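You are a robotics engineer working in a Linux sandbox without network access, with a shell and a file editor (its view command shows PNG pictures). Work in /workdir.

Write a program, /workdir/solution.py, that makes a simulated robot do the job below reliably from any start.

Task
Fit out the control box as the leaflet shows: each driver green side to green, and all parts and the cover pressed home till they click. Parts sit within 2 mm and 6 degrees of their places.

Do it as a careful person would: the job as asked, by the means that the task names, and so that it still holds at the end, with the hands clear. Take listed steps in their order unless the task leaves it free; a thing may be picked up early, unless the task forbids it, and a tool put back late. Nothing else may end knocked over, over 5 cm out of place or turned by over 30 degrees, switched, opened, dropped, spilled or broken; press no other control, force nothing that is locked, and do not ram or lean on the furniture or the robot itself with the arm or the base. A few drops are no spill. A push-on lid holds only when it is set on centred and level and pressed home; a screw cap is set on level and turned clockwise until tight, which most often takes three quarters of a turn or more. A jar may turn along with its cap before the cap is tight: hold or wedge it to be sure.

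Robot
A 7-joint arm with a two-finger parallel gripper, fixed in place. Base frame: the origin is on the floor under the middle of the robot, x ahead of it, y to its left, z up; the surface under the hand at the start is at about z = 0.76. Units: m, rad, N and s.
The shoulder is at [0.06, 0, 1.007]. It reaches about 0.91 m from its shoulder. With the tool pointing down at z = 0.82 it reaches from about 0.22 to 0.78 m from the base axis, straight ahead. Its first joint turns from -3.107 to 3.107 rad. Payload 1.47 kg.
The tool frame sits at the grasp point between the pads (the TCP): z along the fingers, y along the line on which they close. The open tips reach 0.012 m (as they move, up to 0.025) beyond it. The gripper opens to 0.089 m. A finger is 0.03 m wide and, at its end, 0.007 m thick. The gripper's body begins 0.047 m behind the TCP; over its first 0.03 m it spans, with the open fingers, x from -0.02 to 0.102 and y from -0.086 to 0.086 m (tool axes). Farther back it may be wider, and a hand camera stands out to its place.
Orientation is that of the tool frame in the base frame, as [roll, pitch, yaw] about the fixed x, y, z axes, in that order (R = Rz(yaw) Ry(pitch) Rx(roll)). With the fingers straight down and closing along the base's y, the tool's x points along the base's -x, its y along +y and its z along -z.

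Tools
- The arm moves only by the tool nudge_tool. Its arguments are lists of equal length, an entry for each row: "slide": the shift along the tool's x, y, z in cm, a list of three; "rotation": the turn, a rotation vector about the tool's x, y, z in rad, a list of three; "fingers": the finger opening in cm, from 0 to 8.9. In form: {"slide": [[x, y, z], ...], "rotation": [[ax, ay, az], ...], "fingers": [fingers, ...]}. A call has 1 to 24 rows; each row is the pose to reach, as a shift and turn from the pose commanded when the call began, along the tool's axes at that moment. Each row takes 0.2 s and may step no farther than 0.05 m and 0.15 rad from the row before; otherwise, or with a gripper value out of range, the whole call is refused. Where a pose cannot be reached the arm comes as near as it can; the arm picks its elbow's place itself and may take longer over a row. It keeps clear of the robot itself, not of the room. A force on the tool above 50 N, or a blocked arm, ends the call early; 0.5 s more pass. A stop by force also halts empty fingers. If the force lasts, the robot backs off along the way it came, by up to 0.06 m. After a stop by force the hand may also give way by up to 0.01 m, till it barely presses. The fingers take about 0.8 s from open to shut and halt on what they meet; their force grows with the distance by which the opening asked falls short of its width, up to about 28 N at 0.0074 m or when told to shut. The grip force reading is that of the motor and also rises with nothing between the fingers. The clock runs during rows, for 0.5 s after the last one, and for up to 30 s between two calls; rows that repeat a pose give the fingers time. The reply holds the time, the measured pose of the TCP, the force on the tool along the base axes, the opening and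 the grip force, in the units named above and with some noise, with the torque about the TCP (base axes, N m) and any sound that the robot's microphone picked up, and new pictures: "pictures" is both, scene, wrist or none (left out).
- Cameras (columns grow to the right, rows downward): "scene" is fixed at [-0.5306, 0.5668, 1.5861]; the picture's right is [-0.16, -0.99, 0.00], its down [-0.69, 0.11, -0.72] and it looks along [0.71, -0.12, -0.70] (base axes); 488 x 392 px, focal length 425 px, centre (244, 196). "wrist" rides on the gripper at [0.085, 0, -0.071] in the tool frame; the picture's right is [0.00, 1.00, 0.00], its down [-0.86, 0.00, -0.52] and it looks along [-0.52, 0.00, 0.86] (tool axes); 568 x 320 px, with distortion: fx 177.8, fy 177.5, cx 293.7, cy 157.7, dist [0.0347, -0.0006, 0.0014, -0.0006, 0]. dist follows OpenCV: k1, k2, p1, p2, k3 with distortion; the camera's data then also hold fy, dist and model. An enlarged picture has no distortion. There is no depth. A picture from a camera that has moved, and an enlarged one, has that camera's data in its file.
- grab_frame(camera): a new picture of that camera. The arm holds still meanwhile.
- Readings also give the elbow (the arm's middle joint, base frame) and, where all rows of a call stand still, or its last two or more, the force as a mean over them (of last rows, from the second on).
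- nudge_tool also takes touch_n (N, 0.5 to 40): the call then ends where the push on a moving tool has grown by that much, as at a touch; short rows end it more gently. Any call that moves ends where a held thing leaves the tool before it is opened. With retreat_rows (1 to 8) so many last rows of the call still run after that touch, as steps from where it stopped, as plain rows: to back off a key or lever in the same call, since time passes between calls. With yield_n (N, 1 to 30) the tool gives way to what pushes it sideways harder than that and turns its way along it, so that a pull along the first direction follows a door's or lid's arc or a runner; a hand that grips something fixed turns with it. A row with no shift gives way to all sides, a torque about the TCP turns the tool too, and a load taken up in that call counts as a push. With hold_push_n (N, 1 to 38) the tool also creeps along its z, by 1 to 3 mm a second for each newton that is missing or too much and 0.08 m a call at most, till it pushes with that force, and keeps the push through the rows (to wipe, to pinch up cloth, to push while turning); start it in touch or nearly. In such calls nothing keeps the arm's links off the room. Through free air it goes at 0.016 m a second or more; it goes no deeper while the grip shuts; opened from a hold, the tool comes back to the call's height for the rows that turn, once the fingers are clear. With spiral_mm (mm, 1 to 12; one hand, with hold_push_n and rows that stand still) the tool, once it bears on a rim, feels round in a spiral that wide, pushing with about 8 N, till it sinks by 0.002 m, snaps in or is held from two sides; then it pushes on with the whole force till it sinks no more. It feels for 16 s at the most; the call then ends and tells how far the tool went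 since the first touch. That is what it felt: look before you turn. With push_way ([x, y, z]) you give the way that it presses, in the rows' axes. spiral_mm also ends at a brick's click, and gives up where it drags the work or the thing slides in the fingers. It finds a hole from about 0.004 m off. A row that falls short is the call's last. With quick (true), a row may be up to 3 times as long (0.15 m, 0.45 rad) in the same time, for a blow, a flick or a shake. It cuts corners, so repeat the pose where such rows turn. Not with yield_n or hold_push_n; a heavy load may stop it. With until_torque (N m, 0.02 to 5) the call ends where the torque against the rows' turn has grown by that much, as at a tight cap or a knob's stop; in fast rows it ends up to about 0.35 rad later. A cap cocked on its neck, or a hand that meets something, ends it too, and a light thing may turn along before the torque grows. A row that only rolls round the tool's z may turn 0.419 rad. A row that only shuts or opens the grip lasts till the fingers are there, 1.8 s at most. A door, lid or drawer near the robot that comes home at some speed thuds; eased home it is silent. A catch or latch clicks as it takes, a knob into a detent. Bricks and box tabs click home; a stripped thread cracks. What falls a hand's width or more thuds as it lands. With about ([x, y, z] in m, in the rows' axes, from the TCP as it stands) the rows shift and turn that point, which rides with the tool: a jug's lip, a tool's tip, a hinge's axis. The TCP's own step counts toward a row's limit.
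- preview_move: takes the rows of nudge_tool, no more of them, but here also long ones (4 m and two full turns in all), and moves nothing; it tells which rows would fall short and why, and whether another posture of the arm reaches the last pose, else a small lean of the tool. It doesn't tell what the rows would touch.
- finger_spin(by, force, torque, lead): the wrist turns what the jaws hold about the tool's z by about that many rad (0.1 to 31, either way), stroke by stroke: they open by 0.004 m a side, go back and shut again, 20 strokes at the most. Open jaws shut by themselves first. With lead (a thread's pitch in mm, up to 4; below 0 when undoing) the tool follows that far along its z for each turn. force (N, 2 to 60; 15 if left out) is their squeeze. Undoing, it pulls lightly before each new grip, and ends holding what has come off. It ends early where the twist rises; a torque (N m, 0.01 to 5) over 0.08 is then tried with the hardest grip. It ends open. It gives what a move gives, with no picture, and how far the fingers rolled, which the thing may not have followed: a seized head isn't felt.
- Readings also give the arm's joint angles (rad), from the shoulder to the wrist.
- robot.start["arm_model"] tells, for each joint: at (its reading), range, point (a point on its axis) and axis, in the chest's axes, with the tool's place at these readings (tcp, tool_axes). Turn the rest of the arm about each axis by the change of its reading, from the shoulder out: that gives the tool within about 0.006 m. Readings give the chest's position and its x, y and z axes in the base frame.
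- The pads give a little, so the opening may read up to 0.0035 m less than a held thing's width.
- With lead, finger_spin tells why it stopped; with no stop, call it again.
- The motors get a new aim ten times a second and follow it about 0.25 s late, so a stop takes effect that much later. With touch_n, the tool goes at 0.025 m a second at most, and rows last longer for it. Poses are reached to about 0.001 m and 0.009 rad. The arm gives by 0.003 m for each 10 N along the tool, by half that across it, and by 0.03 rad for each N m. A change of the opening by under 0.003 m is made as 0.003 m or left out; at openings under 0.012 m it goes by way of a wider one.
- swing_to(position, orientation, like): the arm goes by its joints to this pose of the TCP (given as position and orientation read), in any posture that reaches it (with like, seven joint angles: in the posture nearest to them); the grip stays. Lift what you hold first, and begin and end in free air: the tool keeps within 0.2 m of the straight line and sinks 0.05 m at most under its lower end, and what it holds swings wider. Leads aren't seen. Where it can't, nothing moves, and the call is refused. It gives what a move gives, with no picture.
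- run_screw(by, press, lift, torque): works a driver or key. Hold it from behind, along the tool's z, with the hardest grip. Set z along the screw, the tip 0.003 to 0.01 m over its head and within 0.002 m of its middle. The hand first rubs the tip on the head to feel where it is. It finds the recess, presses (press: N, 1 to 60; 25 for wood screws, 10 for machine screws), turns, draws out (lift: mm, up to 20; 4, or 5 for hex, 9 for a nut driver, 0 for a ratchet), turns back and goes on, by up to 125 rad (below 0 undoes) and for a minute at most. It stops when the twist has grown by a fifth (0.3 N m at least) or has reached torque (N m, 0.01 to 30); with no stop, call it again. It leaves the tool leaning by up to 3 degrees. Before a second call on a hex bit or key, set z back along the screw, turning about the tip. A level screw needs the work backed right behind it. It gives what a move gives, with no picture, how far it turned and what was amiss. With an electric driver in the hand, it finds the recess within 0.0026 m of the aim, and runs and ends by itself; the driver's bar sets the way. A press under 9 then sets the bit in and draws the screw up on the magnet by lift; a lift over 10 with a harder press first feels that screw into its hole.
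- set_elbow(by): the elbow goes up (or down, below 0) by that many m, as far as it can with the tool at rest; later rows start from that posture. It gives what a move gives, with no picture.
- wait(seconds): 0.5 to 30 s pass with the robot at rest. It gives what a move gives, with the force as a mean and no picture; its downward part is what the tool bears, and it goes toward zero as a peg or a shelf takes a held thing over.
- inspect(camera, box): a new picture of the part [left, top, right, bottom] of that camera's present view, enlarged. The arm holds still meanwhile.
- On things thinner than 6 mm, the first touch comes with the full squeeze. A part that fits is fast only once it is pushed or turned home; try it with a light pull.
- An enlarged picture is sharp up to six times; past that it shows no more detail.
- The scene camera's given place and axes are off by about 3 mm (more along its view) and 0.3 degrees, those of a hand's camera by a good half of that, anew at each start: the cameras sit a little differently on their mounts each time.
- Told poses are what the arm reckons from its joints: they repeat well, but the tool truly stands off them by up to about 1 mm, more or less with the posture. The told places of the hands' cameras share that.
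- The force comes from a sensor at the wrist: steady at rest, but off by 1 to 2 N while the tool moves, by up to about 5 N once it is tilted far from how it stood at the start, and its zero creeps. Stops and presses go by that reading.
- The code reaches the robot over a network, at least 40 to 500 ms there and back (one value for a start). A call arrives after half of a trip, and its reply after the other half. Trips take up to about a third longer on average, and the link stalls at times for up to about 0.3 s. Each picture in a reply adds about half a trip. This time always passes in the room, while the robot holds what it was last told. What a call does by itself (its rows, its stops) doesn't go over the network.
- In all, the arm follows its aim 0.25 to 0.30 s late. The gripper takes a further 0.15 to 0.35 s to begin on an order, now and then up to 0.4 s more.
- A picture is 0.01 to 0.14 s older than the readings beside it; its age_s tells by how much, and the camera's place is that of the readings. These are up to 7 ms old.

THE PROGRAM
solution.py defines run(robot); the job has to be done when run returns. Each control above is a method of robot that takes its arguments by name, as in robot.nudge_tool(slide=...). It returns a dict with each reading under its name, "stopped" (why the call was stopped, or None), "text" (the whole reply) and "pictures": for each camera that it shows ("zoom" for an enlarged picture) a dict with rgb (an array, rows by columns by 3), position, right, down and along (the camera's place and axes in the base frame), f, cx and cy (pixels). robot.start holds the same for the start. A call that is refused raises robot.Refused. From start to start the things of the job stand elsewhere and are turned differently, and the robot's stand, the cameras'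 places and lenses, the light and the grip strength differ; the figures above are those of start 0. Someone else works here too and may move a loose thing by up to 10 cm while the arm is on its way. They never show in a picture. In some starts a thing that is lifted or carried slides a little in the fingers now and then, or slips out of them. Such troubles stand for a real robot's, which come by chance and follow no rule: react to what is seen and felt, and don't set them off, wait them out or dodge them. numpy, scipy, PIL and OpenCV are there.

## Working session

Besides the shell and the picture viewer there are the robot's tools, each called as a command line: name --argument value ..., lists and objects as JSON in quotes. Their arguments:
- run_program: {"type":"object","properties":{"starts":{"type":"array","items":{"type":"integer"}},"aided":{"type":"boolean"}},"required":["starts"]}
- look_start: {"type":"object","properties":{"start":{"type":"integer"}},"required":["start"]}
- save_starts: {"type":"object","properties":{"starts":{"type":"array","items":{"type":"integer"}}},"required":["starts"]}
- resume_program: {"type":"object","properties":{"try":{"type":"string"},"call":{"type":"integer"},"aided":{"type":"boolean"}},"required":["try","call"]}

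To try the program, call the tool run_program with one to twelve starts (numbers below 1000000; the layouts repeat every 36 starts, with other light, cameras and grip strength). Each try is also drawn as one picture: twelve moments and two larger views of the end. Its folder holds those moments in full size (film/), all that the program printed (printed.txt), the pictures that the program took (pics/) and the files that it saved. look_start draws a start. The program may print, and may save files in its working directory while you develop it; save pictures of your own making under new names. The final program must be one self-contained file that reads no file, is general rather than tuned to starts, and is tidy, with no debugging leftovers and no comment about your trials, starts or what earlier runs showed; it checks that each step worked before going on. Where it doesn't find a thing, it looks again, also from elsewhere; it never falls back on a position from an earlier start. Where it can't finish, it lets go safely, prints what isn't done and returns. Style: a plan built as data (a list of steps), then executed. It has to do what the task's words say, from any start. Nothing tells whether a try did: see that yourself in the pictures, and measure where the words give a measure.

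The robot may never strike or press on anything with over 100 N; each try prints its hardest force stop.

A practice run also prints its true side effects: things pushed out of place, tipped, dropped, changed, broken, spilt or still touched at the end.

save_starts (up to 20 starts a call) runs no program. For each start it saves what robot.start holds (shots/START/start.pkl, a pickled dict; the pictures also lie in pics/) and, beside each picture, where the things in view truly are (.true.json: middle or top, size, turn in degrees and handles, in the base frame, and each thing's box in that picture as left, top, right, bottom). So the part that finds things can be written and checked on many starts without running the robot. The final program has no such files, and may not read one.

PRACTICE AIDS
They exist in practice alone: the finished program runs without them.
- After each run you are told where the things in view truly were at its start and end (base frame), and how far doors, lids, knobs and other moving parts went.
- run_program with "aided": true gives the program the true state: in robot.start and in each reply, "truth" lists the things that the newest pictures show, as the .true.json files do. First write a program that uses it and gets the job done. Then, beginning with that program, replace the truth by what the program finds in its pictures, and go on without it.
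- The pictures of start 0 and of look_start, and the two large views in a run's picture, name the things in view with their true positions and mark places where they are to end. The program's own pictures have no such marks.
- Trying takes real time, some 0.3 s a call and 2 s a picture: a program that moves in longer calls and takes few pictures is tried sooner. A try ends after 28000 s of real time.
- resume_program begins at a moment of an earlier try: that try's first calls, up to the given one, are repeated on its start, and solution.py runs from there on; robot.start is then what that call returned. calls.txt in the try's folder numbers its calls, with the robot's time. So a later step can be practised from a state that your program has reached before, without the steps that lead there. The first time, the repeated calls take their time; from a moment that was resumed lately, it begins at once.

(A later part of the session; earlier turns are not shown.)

```bash
cd /workdir; ls; ls runs; cat runs/011_start2/log.txt | cut -c1-260
```

```text
__pycache__
dev
pics
runs
shots
solution.py
src
start0
002_start1
003_start0
004_start1
005_start1
006_start1
007_start0
007_start1
007_start10
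007_start12
007_start16
007_start18
007_start2
007_start3
007_start4
007_start5
007_start6
007_start8
008_start10
008_start3
009_start10
010_start0
010_start1
010_start12
010_start16
010_start18
010_start3
010_start4
010_start5
011_start2
survey done t=19
look_round done t=30
stage [ 502. -400.  760.] head 0.30 edge [440.   0. 760.] cover [ 566.97 -177.82  760.  ]
examine X driver [476. 242. 768.] 0.49 [470.86 248.51 768.3 ] tilt 102 head -28 pic 0
  grasp tip [472.98 247.4  761.19] z [ 0.  0. -1.] open 30.3 cov 0.90 strain 0.1 risk 0.0 0.0
  gripped w 20.3 held [-1.84  0.   17.81] q [ 0.18  0.33  0.36  2.19 -0.18  0.66  1.16]
     stop: stopped in row 10: the force on the tool changed by as much as was asked; the commanded pose now lies on the row's line, as far along as the tool got [] tip [ 500.53 -400.73  761.5 ] F [-0.3  0.   0.3]
set_down done t=68
examine X driver [ 496.58 -401.68  767.25] 0.32 [ 500.07 -399.75  768.08] tilt 102 head -163 pic 1
  gripped w 20.3 held [-6.27  0.01 26.69] q [-1.97  1.18  0.97  1.9   0.85  0.69 -2.42]
side done q [-0.93  0.55  0.23  1.68 -0.14  0.93 -0.94] w 20.3
     stop: stopped in row 7: the force on the tool changed by as much as was asked; the commanded pose now lies on the row's line, as far along as the tool got [] tip [ 518.54 -398.07  768.52] F [0.1 0.4 0.7]
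set_down done t=108
examine X driver [ 512.  -400.   771.3] 0.38 [ 511.38 -399.46  765.7 ] tilt 0 head 17 pic 2
  grasp tip [ 511.38 -399.46  766.9 ] z [-0.  0. -1.] open 30.3 cov 0.64 strain 0.1 risk 0.0 0.0
  gripped w 20.3 held [-0.46 -0.   24.2 ] q [-0.9   0.64  0.21  1.65 -0.16  0.87 -0.92]
  see dheld [ 2.67 -0.56 -0.22] [ 0.28 -2.03 -0.15] dbox [-0.02 -0.58  0.06] rel [ 2.15  2.11 33.57] [ 0.6 -2.2 -0.1] pic 3
     scores (np.float64(0.44628219257209467), np.float64(0.4567681303885573))
  see dheld [-1.02 -0.02 -1.11] [-0.19  0.37 -0.06] dbox [0.02 0.17 0.07] rel [-1.86 -0.63  9.13] [-0.4  0.2  0.1] pic 4
     scores (np.float64(0.38980141822600994), np.float64(0.4724252551297458))
  see dheld [ 0.57 -0.02  0.54] [ 0.01 -0.83 -0.07] dbox [ 0.15 -0.01  0.2 ] rel [0.59 0.35 9.06] [-0.1 -0.2 -0.5] pic 5
     scores (np.float64(0.37560854584290415), np.float64(0.43588149544780236))
     stop: stopped in row 7: the force on the tool changed by as much as was asked; the commanded pose now lies on the row's line, as far along as the tool got [] tip [574.41 -12.84 792.12] F [0.1 0.8 1.7]
touch [ 0.98 -1.39  4.42] [0.1 0.8 1.7]
push [ 0.86 -1.58  4.02] [-0.6  1.6  7.2] clock: 142.6
position: [0.5748, -0.0121, 0.8164]
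orientation: [-3.142, 0.038, 1.311]
contact_force: [-0.6, 1.6, 7.2]
mean force: [-0.56, 1.58, 7.21]
moment: [0.02, 0.01, 0.01]
gripper_width: 0.0203
grip_force: 27.3
joint angles: [-0.518, 0.415, 0.539, 2.026, -0.349, 0.792, -1.077]
elbow: [0.212, -0.056, 1.2572]
joints allow a turn about the tool's z of: [5.061, -2.443]
chest position: [-0.0001, -0.0002, 1.0069]
chest axes: [[1.0, 0.0, 0.0002], [0.0, 1.0, 0.0], [-0.0002, 0.0, 1.0]]
push [ 0.91 -1.8   3.02] [-4.6  1.6 14.1] 
push [ 0.84 -1.61  2.52] [-8.9  1.5 21.3] 
  see dheld [1.7  0.34 1.37] [-0.19 -3.45 -0.39] dbox [0.13 0.17 0.  ] rel [1.89 0.27 3.88] [-0.  -3.5 -0.5] pic 6
     scores (np.float64(0.3499814923296385), np.float64(0.44545884583634215))
examine 10 A fuse [526. 134. 768.] 0.50 [530.55 134.42 761.98] tilt 86 head 158 pic 7
  grasp tip [517.45 139.72 760.6 ] z [ 0.  0. -1.] open 29.1 cov 0.76 strain 0.0 risk 0.0 0.0
     stop: stopped in row 14: the force on the tool changed by as much as was asked; the commanded pose now lies on the row's line, as far along as the tool got [] tip [517.67 139.96 759.9 ] F [-0.3  0.3  0.3]
  gripped w 19.1 held [13.84 -0.03 23.92] q [-0.18  0.33  0.47  2.2  -0.24  0.66  0.86]
     stop: stopped in row 10: the force on the tool changed by as much as was asked; the commanded pose now lies on the row's line, as far along as the tool got [] tip [ 488.63 -403.93  761.  ] F [-0.2  0.5  0.2]
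set_down done t=185
examine 10 A fuse [ 498.76 -401.    762.02] 0.50 [ 502.1  -399.53  761.61] tilt 86 head -164 pic 8
     stop: stopped in row 16: the force on the tool changed by as much as was asked; the commanded pose now lies on the row's line, as far along as the tool got [] tip [ 499.33 -399.81  774.49] F [0.1 0.5 0.7]
  gripped w 19.1 held [-13.08  -0.04  30.05] q [-1.88  1.07  0.85  1.9   1.04  0.78 -2.53]
side done q [-0.87  0.55  0.15  1.67 -0.09  0.93 -0.97] w 19.1
  see dheld [-0.4  -0.69 -2.87] [-0.11 -1.65 -0.13] dbox [-0.19 -0.14 -0.41] rel [-0.64  3.01 29.65] [-0.  -1.5  0.2] pic 9
     scores (np.float64(0.502420708179607), np.float64(0.5000448870769014))
     stop: stopped in row 5: the held thing left the tool; the commanded pose is now the measured one ['heard: thud'] tip [623.15  -9.47 804.  ] F [-0.2  0.8  0. ]
```

```bash
cd /workdir; cat src/a_geom.py src/b_shapes.py
```

```text
"""Fit out the control box: four drivers, two fuses, the relay and the cover.

The parts lie on their sides. Each one is carried to a clear spot at the bench's
front edge, gripped there from the side, turned upright, lined up over its socket
with the wrist camera and pressed home. Lengths are in mm, angles in rad, and a
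pose is a 4 x 4 matrix in the base frame.
"""
from collections import namedtuple
from functools import lru_cache
from itertools import product

import cv2
import numpy as np
from numpy.lib.stride_tricks import sliding_window_view
from scipy.spatial import ConvexHull
from scipy.spatial.transform import Rotation

BENCH = 760.0
X, Y, Z = np.eye(3)


class Trouble(Exception):
    """A step did not go as planned and may be tried again."""


# ---------------------------------------------------------------- geometry

def unit(v):
    return v / np.maximum(np.linalg.norm(v, axis=-1, keepdims=True), 1e-12)


def shift(v):
    pose = np.eye(4)
    pose[:3, 3] = v
    return pose


def turn(v):
    pose = np.eye(4)
    pose[:3, :3] = cv2.Rodrigues(np.asarray(v, float))[0]
    return pose


def turn_about(point, v):
    return shift(point) @ turn(v) @ shift(-point)


def turn_onto(a, b):
    """The shortest turn that takes one direction onto another, as a vector."""
    return unit(np.cross(a, b)) * np.arccos(np.clip(a @ b, -1, 1))


def inverse(pose):
    return np.linalg.inv(pose)


def carry(pose, points):
    return np.asarray(points) @ pose[:3, :3].T + pose[:3, 3]


def turn_vector(pose):
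    return Rotation.from_matrix(pose[:3, :3]).as_rotvec()


def heading(v):
    return np.arctan2(v[1], v[0])


def level(angle):
    return np.array([np.cos(angle), np.sin(angle), 0.0])


def wrap(angle, period=2 * np.pi):
    return (angle + period / 2) % period - period / 2


def lattice(*axes):
    return np.stack(np.meshgrid(*axes, indexing="ij"), -1).reshape(-1, len(axes))


def sheet(xs, ys, z):
    return lattice(xs, ys, [z]).reshape(len(xs), len(ys), 3)


def gap(a, b):
    """The level distance between two points."""
    return np.linalg.norm((a - b)[:2])


class Shape:
    """A rigid thing made of blocks (x0, x1, y0, y1, z0, z1, colour)."""

    def __init__(self, blocks, step=1.2):
        self.blocks = blocks
        bounds = np.array([b[:6] for b in blocks], float).reshape(-1, 3, 2)
        self.lo, self.hi = bounds.min(2), bounds.max(2)
        self.colours = sorted({b[6] for b in blocks})
        self.colour = np.array([self.colours.index(b[6]) for b in blocks])
        self.middle = (self.lo.min(0) + self.hi.max(0)) / 2
        self.radius = np.linalg.norm(self.hi.max(0) - self.middle)
        self.corners = np.concatenate([lattice(*b) for b in bounds])
        sides = ConvexHull(self.corners).equations
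        weight = np.average((self.lo + self.hi) / 2, 0, (self.hi - self.lo).prod(1))
        feet = weight - (sides @ [*weight, 1])[:, None] * sides[:, :3]
        self.rests = -sides[(feet @ sides[:, :3].T + sides[:, 3]).max(1) < 1e-6, :3]
        points, axes = [], []
        for lo, hi in zip(self.lo, self.hi):
            for axis in range(3):
                count = min(int((hi - lo)[axis] / step), 24)
                spans = [(lo[k], hi[k]) for k in range(3)]
                spans[axis] = np.linspace(lo[axis], hi[axis], count + 2)[1:-1]
                points.append(lattice(*spans))
                axes += [axis] * (4 * count)
        self.edge_points, self.edge_ways = np.concatenate(points), np.eye(3)[axes]

    def cast(self, origin, rays):
        """Each ray's first hit: distance in ray lengths, block (-1: none) and face axis."""
        slope = (1 / np.where(np.abs(rays) < 1e-9, 1e-9, rays)).astype(np.float32)
        enter, leave = [], np.inf
        for k in range(3):
            a = slope[:, k, None] * (self.lo[:, k] - origin[k]).astype(np.float32)
            b = slope[:, k, None] * (self.hi[:, k] - origin[k]).astype(np.float32)
            enter.append(np.minimum(a, b))
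            leave = np.minimum(leave, np.maximum(a, b))
        hit = np.maximum(np.maximum(enter[0], enter[1]), enter[2])
        hit[(hit > leave) | (hit < 0)] = np.inf
        rows, block = np.arange(len(rays)), hit.argmin(1)
        face = np.argmax([e[rows, block] for e in enter], 0)
        hit = hit[rows, block]
        return hit, np.where(np.isfinite(hit), block, -1), face

    def lowest(self, pose):
        return carry(pose, self.corners)[:, 2].min()

    def settled(self, pose, floor=BENCH):
        """The nearest pose in which the shape rests on a level floor."""
        ups = self.rests @ pose[:3, :3].T
        pose = turn_about(carry(pose, self.middle), turn_onto(ups[ups[:, 2].argmax()], Z)) @ pose
        return shift(Z * (floor - self.lowest(pose))) @ pose

    def height(self, points):
        """The height of the shape's top at the points (in the shape's frame); 0 beside it."""
        over = ((points[:, None, :2] > self.lo[:, :2]) & (points[:, None, :2] < self.hi[:, :2])).all(2)
        return (over * self.hi[:, 2]).max(1)

    def cheeks(self, axis):
        """Points on the two outermost faces across an axis, which a grip along it bears on."""
        sides = []
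        for bounds, end in ((self.lo, self.lo[:, axis].min()), (self.hi, self.hi[:, axis].max())):
            outer = np.abs(bounds[:, axis] - end) < 0.5
            lo, hi = self.lo[outer].min(0), self.hi[outer].max(0)
            lo[axis] = hi[axis] = end
            sides.append(np.unique(lattice(*np.linspace(lo, hi, 13)[1::2].T), axis=0))
        return np.array(sides)

    def distance(self, points):
        """How far the points (in the shape's frame) are from the shape."""
        gaps = np.maximum(np.maximum(self.lo - points[:, None], points[:, None] - self.hi), 0)
        return np.sqrt((gaps ** 2).sum(2).min(1))




def surface(things, points):
    """The height of the bench, or of whichever of the (shape, pose) pairs stands there."""
    tops = [pose[2, 3] + shape.height(carry(inverse(pose), points)) for shape, pose in things]
    return np.max([np.where(top > pose[2, 3], top, 0) for top, (_, pose) in zip(tops, things)]
                  + [np.full(len(points), BENCH)], 0)
# ---------------------------------------------------------------- the things
# A part's origin is the middle of the face that sits on its socket; its pins point along -z.

PIN = 5.5


def driver_shape(colour):
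    blocks = [(-7.6, 7.6, -10.15, 10.15, 2.5, 4.1, colour), (-5, 5, -3, 9, 4.1, 7.1, colour)]
    blocks += [(-5, 5, y, y + 1, 7.1, 17.1, colour) for y in np.linspace(-3, 8, 5)]
    for side, strip in ((-1, "green"), (1, "black")):
        blocks += [(side * 5.1, side * 7.6, -10.15, 10.15, *z, strip) for z in ((0, 2.5), (4.1, 4.9))]
        blocks += [(side * 6.03, side * 6.67, y - 0.32, y + 0.32, -PIN, 0, "brass")
                   for y in 2.54 * (np.arange(8) - 3.5)]
    return Shape(blocks, 1.4)


def fuse_shape(colour):
    return Shape([(-1.8, 1.8, -9.25, 9.25, 0, 10.5, colour), (-2.5, 2.5, -9.55, 9.55, 10.5, 12.3, colour)]
                 + [(-0.32, 0.32, side * 2.1, side * 7.25, -PIN, 0, "brass") for side in (-1, 1)], 0.8)


def relay_shape():
    return Shape([(-7.6, 7.6, -11.2, 11.2, 0, 24.9, "blue")]
                 + [(x * 4.1, x * 4.9, y * 3.2, y * 8.1, -PIN, 0, "brass") for x in (-1, 1) for y in (-1, 1)], 0.9)


def box_shape():
    blocks = [(-70, 70, -52.5, 52.5, 0, 14, "black"), (-64.8, 64.8, -47.3, 47.3, 14, 18.3, "board")]
    for side in (-1, 1):
        blocks += [(side * 64.8, side * 66.9, -49.4, 49.4, 14, 19, "black"),
                   (-64.8, 64.8, side * 47.3, side * 49.4, 14, 19, "black")]
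    for x in (-45, -15, 15, 45):
        blocks += [(x - 10.05, x, 12.45, 37.55, 18.3, 27, "green"), (x, x + 10.05, 12.45, 37.55, 18.3, 27, "black")]
    for x, half_x, half_y in ((-45, 3.8, 10.65), (-17, 3.8, 10.65), (16, 8.3, 11.4)):
        blocks.append((x - half_x, x + half_x, -21 - half_y, -21 + half_y, 18.3, 27, "white"))
    return Shape(blocks, 2.5)


def tray_shape():
    nests = [(x, 27.5, 10, 12.6) for x in (-68, -22.7, 22.7, 68)]
    nests += [(-54, -27.5, 8.3, 11.4), (0, -27.5, 3.8, 10.7), (54, -27.5, 3.8, 10.7)]
    return Shape([(-87.5, 87.5, -49.5, 49.5, 0, 5, "pink")]
                 + [(x - a, x + a, y - b, y + b, 5, 12, "pink") for x, y, a, b in nests], 3)


BOX, TRAY = box_shape(), tray_shape()
COVER = Shape([(-70, 70, -52.5, 52.5, 0, 43, "smoke"), (-19.8, 19.8, -19.8, 19.8, 43, 57, "black")], 2.5)



# bite: how far above the seat the fingers' corner goes in a grip from the side.
Part = namedtuple("Part", "name shape colour seat keyed bite")


def driver(name, shape, colour, x):
    return Part(name, shape, colour, shift([x, 25, 27]), True, 5.0)


MOTOR_DRIVER = driver_shape("purple")
PARTS = [
    driver("X driver", MOTOR_DRIVER, "purple", -45),
    driver("Y driver", MOTOR_DRIVER, "purple", -15),
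    driver("Z driver", MOTOR_DRIVER, "purple", 15),
    driver("extruder driver", driver_shape("orange"), "orange", 45),
    Part("10 A fuse", fuse_shape("red"), "red", shift([-45, -21, 27]), False, 6.0),
    Part("20 A fuse", fuse_shape("yellow"), "yellow", shift([-17, -21, 27]), False, 6.0),
    Part("bed relay", relay_shape(), "blue", shift([16, -21, 27]), False, 10.0),
]
```

```bash
cd /workdir; cat src/c_vision.py
```

```text
# ---------------------------------------------------------------- pictures

# Each colour: middle and half width of its hue (degrees), then ranges of saturation and brightness.
COLOURS = {
    "purple": (274, 22, 0.33, 2, 0.1, 2),
    "red": (357, 11, 0.55, 2, 0.25, 2),
    "yellow": (51, 10, 0.5, 2, 0.5, 2),
    "blue": (219, 16, 0.45, 2, 0.15, 2),
    "green": (120, 34, 0.42, 2, 0.2, 2),
    "board": (150, 24, 0.4, 2, 0.06, 0.5),
    "black": (0, 200, -1, 0.5, -1, 0.36),
    "dark": (0, 200, -1, 2, -1, 0.17),
    "white": (0, 200, -1, 0.27, 0.45, 2),
    "smoke": (24, 30, 0.1, 0.58, 0.2, 0.62),
    "tan": (25, 9, 0.53, 0.9, 0.35, 2),
    "pink": (332, 26, 0.12, 0.5, 0.35, 2),
}
# Colours close to the bench's: ranges of hue and richness, counted from the wood nearby.
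NEAR_WOOD = {"wood": (-9, 8, -0.18, 0.13), "orange": (-13, 9, 0.13, 2), "brass": (8, 38, -0.4, 0.15)}


def within(value, low, high, blur):
    return np.clip(np.minimum(value - low, high - value) / (2 * blur) + 0.5, 0, 1)


class View:
    """A picture without distortion, with the pose of the camera."""

    def __init__(self, picture, mount=np.eye(4)):
        self.told = shift(1000 * np.array(picture["position"]))
        self.told[:3, :3] = Rotation.from_matrix(np.array([picture[k] for k in ("right", "down", "along")]).T).as_matrix()
        self.pose = self.told @ mount
        self.focal, self.centre = picture["f"], np.array([picture["cx"], picture["cy"]]) - 0.5
        self.rgb = cv2.GaussianBlur(picture["rgb"].astype(np.float32) / 255, (0, 0), 0.7)
        self.tones = np.sqrt(self.rgb)
        hue, self.saturation, self.brightness = cv2.split(cv2.cvtColor(self.rgb, cv2.COLOR_RGB2HSV))
        self.hue = hue - 18 * (self.brightness - 0.7)
        self.maps = {}

    @property
    def eye(self):
        return self.pose[:3, 3]

    def colour(self, name):
        """For each pixel, from 0 to 1, how well it fits a colour."""
        if name not in self.maps:
            self.maps[name] = self.classify(name)
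        return self.maps[name]

    def beyond_wood(self, values, usual):
        """How far the values lie above those of the wood around each pixel."""
        tan = self.colour("tan")
        return values - (cv2.blur(values * tan, (151, 151)) + 0.03 * usual) / (cv2.blur(tan, (151, 151)) + 0.03)

    def classify(self, name):
        if name == "ground":
            return np.maximum(self.colour("wood"), self.colour("pink"))
        if name in NEAR_WOOD:
            hue = self.beyond_wood(self.hue, 25)
            richness = self.beyond_wood(self.saturation + 0.3 * self.brightness, 0.88)
            return (within(hue, *NEAR_WOOD[name][:2], 2.5) * within(richness, *NEAR_WOOD[name][2:], 0.04)
                    * (1 - self.colour("dark")))
        middle, half, *ranges = COLOURS[name]
        fits = (within(wrap(self.hue - middle, 360), -half, half, 3) * within(self.saturation, *ranges[:2], 0.06)
                * within(self.brightness, *ranges[2:], 0.05))
        return np.maximum(fits, self.colour("dark")) if name == "black" else fits

    def evidence(self, name):
        """For each pixel, how much it speaks for (1) or against (-1) a surface of that colour."""
        if (name,) not in self.maps:
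            other = (1 - self.colour("ground")) * (0.45 + 0.7 * self.colour("dark"))
            self.maps[name,] = np.maximum(2 * self.colour(name), other) - 1
        return self.maps[name,]

    def project(self, points):
        seen = (points - self.eye) @ self.pose[:3, :3]
        return seen[..., :2] / np.maximum(seen[..., 2:], 1e-3) * self.focal + self.centre

    def rays(self, pixels):
        slopes = (np.asarray(pixels) - self.centre) / self.focal
        return np.concatenate([slopes, np.ones_like(slopes[..., :1])], -1) @ self.pose[:3, :3].T

    def on_plane(self, pixels, height):
        rays = self.rays(pixels)
        return self.eye + rays * (height - self.eye[2]) / rays[..., 2:]

    def shows(self, points):
        pixels = self.project(points)
        return ((pixels > 2) & (pixels < np.array(self.rgb.shape[1::-1]) - 3)).all(-1)

    def sample(self, image, points):
        """The image's values where a table of points is seen; 0 outside the picture."""
        pixels = self.project(points).astype(np.float32)
        return cv2.remap(image, pixels[..., 0], pixels[..., 1], cv2.INTER_LINEAR)


# ---------------------------------------------------------------- fitting shapes to pictures

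Matches = namedtuple("Matches", "points normals offsets weights")


def depth_of(things, eye, rays):
    """Distance, in ray lengths, to the nearest of some (shape, pose) pairs."""
    hits = [shape.cast(carry(inverse(pose), eye), rays @ pose[:3, :3])[0] for shape, pose in things]
    return np.min(hits + [np.full(len(rays), np.inf)], 0)


def visible_edges(view, shape, pose, others):
    """Points on the edges in sight: place, direction, normal, and the colours on both sides."""
    eye = carry(inverse(pose), view.eye)
    rays = shape.edge_points - eye
    normals = np.cross(shape.edge_ways, unit(rays))
    keep = np.flatnonzero(view.shows(carry(pose, shape.edge_points)) & (np.linalg.norm(normals, axis=1) > 0.3))
    keep = keep[shape.cast(eye, rays[keep])[0] > 0.9997]
    rays, normals, ways = rays[keep], unit(normals[keep]), shape.edge_ways[keep]
    colours, faces, clear = [], [], True
    for side in (-0.25, 0.25):
        _, block, face = shape.cast(eye, rays + side * normals)
        colours.append(np.where(block < 0, -1, shape.colour[block]))
        faces.append(face)
        clear &= depth_of(others, view.eye, (rays + 3 * side * normals) @ pose[:3, :3].T) > 1
    keep = clear & ((colours[0] != colours[1]) | ((faces[0] != faces[1]) & (colours[0] >= 0)))
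    return (carry(pose, eye + rays[keep]), ways[keep] @ pose[:3, :3].T, normals[keep] @ pose[:3, :3].T,
            colours[0][keep], colours[1][keep])


def match_edges(view, shape, pose, reach, others=()):
    """How far, across each edge in sight, the best fitting edge of the picture lies."""
    points, ways, normals, before, after = visible_edges(view, shape, pose, others)
    if not len(points):
        return Matches(points, normals, np.zeros(0), np.zeros(0))
    pixel = np.linalg.norm(points.mean(0) - view.eye) / view.focal
    step = max(pixel / 2, reach / 14)
    count = max(int(reach / step), 2)
    offsets = np.arange(-count - 5, count + 6) * step
    lines = points[:, None] + offsets[:, None] * normals[:, None]
    tones = sum(view.sample(view.tones, lines + k * pixel * ways[:, None]) for k in (-2, 0, 2)) / 3
    slope = np.linalg.norm(tones[:, 5:-3] - tones[:, 3:-5], axis=2)
    fits = np.array([view.sample(view.colour(name), lines) for name in shape.colours])
    rows = np.arange(len(points))
    one, other = fits[before, rows], fits[after, rows]
    one, other = np.where(before[:, None] < 0, 1 - other, one), np.where(after[:, None] < 0, 1 - one, other)
    agree = (0.3 + np.maximum(one[:, :-10], one[:, 2:-8])) * (0.3 + np.maximum(other[:, 10:], other[:, 8:-2])) / 1.69
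    left, middle, right = slope[:, :-2], slope[:, 1:-1], slope[:, 2:]
    quality = ((middle >= left) & (middle >= right)) * middle / (middle + 0.03) * agree
    best = (quality * np.exp(-(offsets[5:-5] / max(reach, 2 * step)) ** 2)).argmax(1)
    left, middle, right = left[rows, best], middle[rows, best], right[rows, best]
    found = offsets[best + 5] + step * np.clip((right - left) / (2 * (2 * middle - left - right) + 1e-6), -1, 1)
    return Matches(points, normals, found, quality[rows, best] * np.where(before == after, 0.4, 1))


def motion_rows(matches, frame):
    """How each match's offset changes with a small shift and turn along and about a frame's axes."""
    normals = matches.normals @ frame[:3, :3]
    return np.c_[normals, np.cross(carry(inverse(frame), matches.points), normals)]


def robust_step(rows, offsets, weights, scale, slack, drift):
    """The small motion that best explains the offsets, held back by a prior of the given slack."""
    step, prior = np.zeros(rows.shape[1]), 1 / np.asarray(slack, float) ** 2
    for _ in range(5):
        trust = weights / (1 + ((offsets - rows @ step) / scale) ** 2) / (4 * scale) ** 2
        step = np.linalg.solve((rows.T * trust) @ rows + np.diag(prior), (rows.T * trust) @ offsets - prior * drift)
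    return step


def moved(pose, step):
    return pose @ shift(step[:3]) @ turn(step[3:])


FREE = (20, 20, 20, 0.5, 0.5, 0.5)
RESTING = (20, 20, 0.5, 1e-4, 1e-4, 0.5)
FLAT = (20, 20, 0.01, 1e-4, 1e-4, 0.5)


def fit(shape, pose, views, reaches, slack=FREE, others=(), level=False):
    """The pose near the given one at which the shape's edges lie on those of the pictures.

    The slack says how freely it may shift and turn, in its own axes or else in the room's.
    """
    drift = np.zeros(6)
    for reach in reaches:
        matches = Matches(*map(np.concatenate, zip(*[match_edges(v, shape, pose, reach, others) for v in views])))
        frame = shift(carry(pose, shape.middle)) if level else pose @ shift(shape.middle)
        step = robust_step(motion_rows(matches, frame), matches.offsets, matches.weights, reach / 3, slack, drift)
        pose, drift = moved(frame, step) @ inverse(frame) @ pose, drift + step
    return pose


def support(shape, pose, views, others=(), reach=0.6):
    """How well, from 0 to 1, the pictures bear out the shape's edges."""
    matches = Matches(*map(np.concatenate, zip(*[match_edges(v, shape, pose, reach, others) for v in views])))
    return (matches.weights * np.exp(-(matches.offsets / (0.7 * reach)) ** 2)).sum() / (len(matches.weights) + 10)


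def facing(eye, point):
    """A frame at a point with its z away from the eye."""
    frame = shift(point)
    along = unit(point - eye)
    across = unit(np.cross(along, X if abs(along[0]) < 0.9 else Y))
    frame[:3, :3] = np.array([across, np.cross(along, across), along]).T
    return frame


def square(count, pitch):
    steps = (np.arange(count) - (count - 1) / 2) * pitch
    return sheet(steps, steps, 0)


def colour_score(shape, pose, view, others=()):
    """The evidence for the shape's colours, summed over its outline, per mm squared."""
    pitch = shape.radius / 16
    points = carry(facing(view.eye, carry(pose, shape.middle)), square(34, pitch))
    rays = (points - view.eye).reshape(-1, 3)
    hit, block, _ = shape.cast(carry(inverse(pose), view.eye), rays @ pose[:3, :3])
    seen = np.flatnonzero((hit < depth_of(others, view.eye, rays)) & view.shows(view.eye + rays))
    values = np.array([view.sample(view.evidence(name), points).ravel() for name in shape.colours])
    return values[shape.colour[block[seen]], seen].sum() * pitch ** 2


@lru_cache(None)
def portraits(shape):
    """Small pictures of a shape's colours from all round, and the frames that they were drawn in."""
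    k = np.arange(200) + 0.5
    up = 1 - k / 100
    ways = np.c_[np.sqrt(1 - up ** 2) * np.cos(2.4 * k), np.sqrt(1 - up ** 2) * np.sin(2.4 * k), up]
    frames, pictures = [], []
    for eye in shape.middle + 175 * ways:
        frames.append(facing(eye, shape.middle))
        _, block, _ = shape.cast(eye, carry(frames[-1], square(48, shape.radius / 24)).reshape(-1, 3) - eye)
        colours = np.where(block < 0, -1, shape.colour[block]).reshape(24, 2, 24, 2)
        pictures.append([(colours == c).mean((1, 3)) for c in range(len(shape.colours))])
    return frames, np.array(pictures, np.float32).reshape(len(frames), -1)


def rough_poses(shape, view, near, count):
    """The unlike poses, near a point, in which the shape's colours fit the picture best."""
    frames, pictures = portraits(shape)
    pitch, slide = shape.radius / 12, 8
    maps = [cv2.GaussianBlur(view.evidence(name), (0, 0), 1.2) for name in shape.colours]
    found = []
    for roll in np.arange(36) * np.pi / 18:
        frame = facing(view.eye, near) @ turn(roll * Z)
        patch = np.array([view.sample(m, carry(frame, square(24 + 2 * slide, pitch))) for m in maps])
        windows = sliding_window_view(patch, (24, 24), (1, 2)).transpose(1, 2, 0, 3, 4)
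        scores = pictures @ windows.reshape(-1, pictures.shape[1]).T
        for k in np.argsort(-scores.max(1))[:12]:
            offset = (np.array(divmod(scores[k].argmax(), 2 * slide + 1)) - slide) * pitch
            found.append((scores[k].max(), frame @ shift([*offset, 0]) @ inverse(frames[k])))
    poses = []
    for _, pose in sorted(found, key=lambda f: -f[0]):
        if len(poses) < count and all(np.trace(pose[:3, :3].T @ p[:3, :3]) < 2.85 for p in poses):
            poses.append(pose)
    return poses


def share_of_colour(shape, pose, view, colour):
    """How much of the colour seen around a shape lies within its outline."""
    points = carry(facing(view.eye, carry(pose, shape.middle)), square(50, shape.radius / 16))
    rays = (points - view.eye).reshape(-1, 3)
    seen = view.sample(view.colour(colour), points).ravel()
    return seen[np.isfinite(depth_of([(shape, pose)], view.eye, rays))].sum() / (seen.sum() + 10)


def find_pose(shape, views, near, things):
    """How well the pictures show a loose part near a point, among known things, and its pose."""
    def along_sight(pose, view, floor):
        way = unit(carry(pose, shape.middle) - view.eye)
        return shift(way * (floor - shape.lowest(pose)) / way[2]) @ pose

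    def rated(pose, slack, bonus):
        pose = fit(shape, pose, views, (2.5, 1.8, 1.2, 0.8), slack, level=True)
        corners = carry(pose, shape.corners)
        sunk = np.clip((surface(things, corners) - corners[:, 2]).max() - 1.5, 0, 5)
        return bonus * support(shape, pose, views) - 0.04 * sunk, pose

    def tried(pose, view):
        floor = surface(things, carry(pose, [shape.middle]))[0]
        rest = along_sight(shape.settled(pose, shape.lowest(pose)), view, floor)
        return [rated(pose, FREE, 1), rated(rest, RESTING, 1.15)]

    results = []
    for view in views:
        for pose in rough_poses(shape, view, near, 4):
            poses = [along_sight(pose, view, BENCH + rise) for rise in (0, 3, 6, 10, 15, 20, 26)]
            results += tried(max(poses, key=lambda p: sum(colour_score(shape, p, v) for v in views)), view)
    dice = np.random.default_rng(0)
    for k in range(24):
        results.sort(key=lambda result: -result[0])
        pose = results[k % 3][1]
        pose = shift(dice.normal(0, (0.8, 0.8, 2))) @ turn_about(carry(pose, shape.middle), dice.normal(0, 0.1, 3)) @ pose
        results += tried(pose, views[k % 2])
    return max(results, key=lambda result: result[0])


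def peaks(scores, spacing, count):
    """The indices of the highest points of a map, each some way from the others."""
    scores, found = scores.copy(), []
    for _ in range(count):
        i, j = np.unravel_index(scores.argmax(), scores.shape)
        found.append((i, j))
        scores[max(i - spacing, 0):i + spacing + 1, max(j - spacing, 0):j + spacing + 1] = -np.inf
    return found


def standing_poses(shape, view, grid, count):
    """The likeliest poses of a big thing on the bench, within a grid of points 4 mm apart."""
    raised = grid + Z * 0.75 * shape.hi[:, 2].max()
    maps = [view.sample(view.evidence(name), raised) for name in shape.colours]
    maps.append(0.5 * view.sample(view.colour("ground") - 0.5, grid))
    margin, eye = int(shape.radius / 4) + 2, 3000 * Z
    maps = [np.pad(m, margin) for m in maps]
    yaws, scores = np.arange(72) * np.pi / 36, []
    for yaw in yaws:
        points = carry(turn(-yaw * Z), square(2 * margin + 1, 4))
        block = shape.cast(eye, points.reshape(-1, 3) - eye)[1].reshape(points.shape[:2])
        colours = np.where(block < 0, len(shape.colours), shape.colour[block])
        colours[np.linalg.norm(points, axis=2) > 4 * margin] = -1
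        scores.append(sum(cv2.matchTemplate(m, np.float32(colours == k), cv2.TM_CCORR) for k, m in enumerate(maps)))
    scores, grid_yaw = np.array(scores), heading(grid[1, 0] - grid[0, 0])
    return [shift(grid[i, j]) @ turn(Z * (grid_yaw + yaws[scores[:, i, j].argmax()]))
            for i, j in peaks(scores.max(0), 15, count)]


def spots(view, colour, grid):
    """Part-sized patches of a colour within a grid of points 2 mm apart, as (score, place) pairs."""
    seen = view.sample(view.colour(colour), grid)
    _, patch, sizes, _ = cv2.connectedComponentsWithStats(cv2.dilate(np.uint8(seen > 0.5), np.ones((2, 2))))
    seen[(patch > 0) & (sizes[patch, 2:4].max(2) > 22)] *= 0.2
    radii = 2 * np.linalg.norm(square(29, 1), axis=2)
    ring = within(radii, 19, 27, 1)
    scores = (cv2.filter2D(seen, -1, 4 * within(radii, -9, 13, 4))
              * (0.15 + cv2.filter2D(view.sample(view.colour("ground"), grid), -1, ring / ring.sum()) ** 2))
    return [(scores[p], grid[p]) for p in peaks(scores, 9, 6) if scores[p] > 8]


def front_edge(view):
    """A frame on the bench's front edge, x pointing into the bench, and the edge's contrast."""
    chroma = view.saturation * within(view.hue, 10, 40, 3)
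    lines = sheet(np.arange(250, 760, 4), np.arange(-450, 451, 10), BENCH)
    found = []
    for angle in np.radians(np.arange(-80, 81)):
        points = carry(turn(angle * Z), lines)
        values, seen = view.sample(chroma, points), view.shows(points)
        step = ((values[3:] - values[:-3]) * (seen[3:] & seen[:-3])).mean(1)
        found.append((step.max(), angle, 256 + 4 * step.argmax()))
    contrast, angle, distance = max(found)
    return turn(angle * Z) @ shift([distance, 0, BENCH]), contrast


def calibrate(shape, pose, views):
    """The error of the camera's mount, found together with the pose of a thing on the bench."""
    mount, drift = np.eye(4), np.zeros(12)
    slack = FLAT + (2, 2, 3, 0.004, 0.004, 0.004)
    for reach in (5, 4, 3, 2, 1.5, 1, 0.8, 0.6):
        rows, offsets, weights = [], [], []
        for view in views:
            view.pose = view.told @ mount
            matches = match_edges(view, shape, pose, reach)
            rows.append(np.c_[motion_rows(matches, pose), -motion_rows(matches, view.pose)])
            offsets.append(matches.offsets)
            weights.append(matches.weights / 4)
        step = robust_step(*map(np.concatenate, (rows, offsets, weights)), reach / 3, slack, drift)
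        pose, mount, drift = moved(pose, step[:6]), moved(mount, step[6:]), drift + step
    return pose, mount
```

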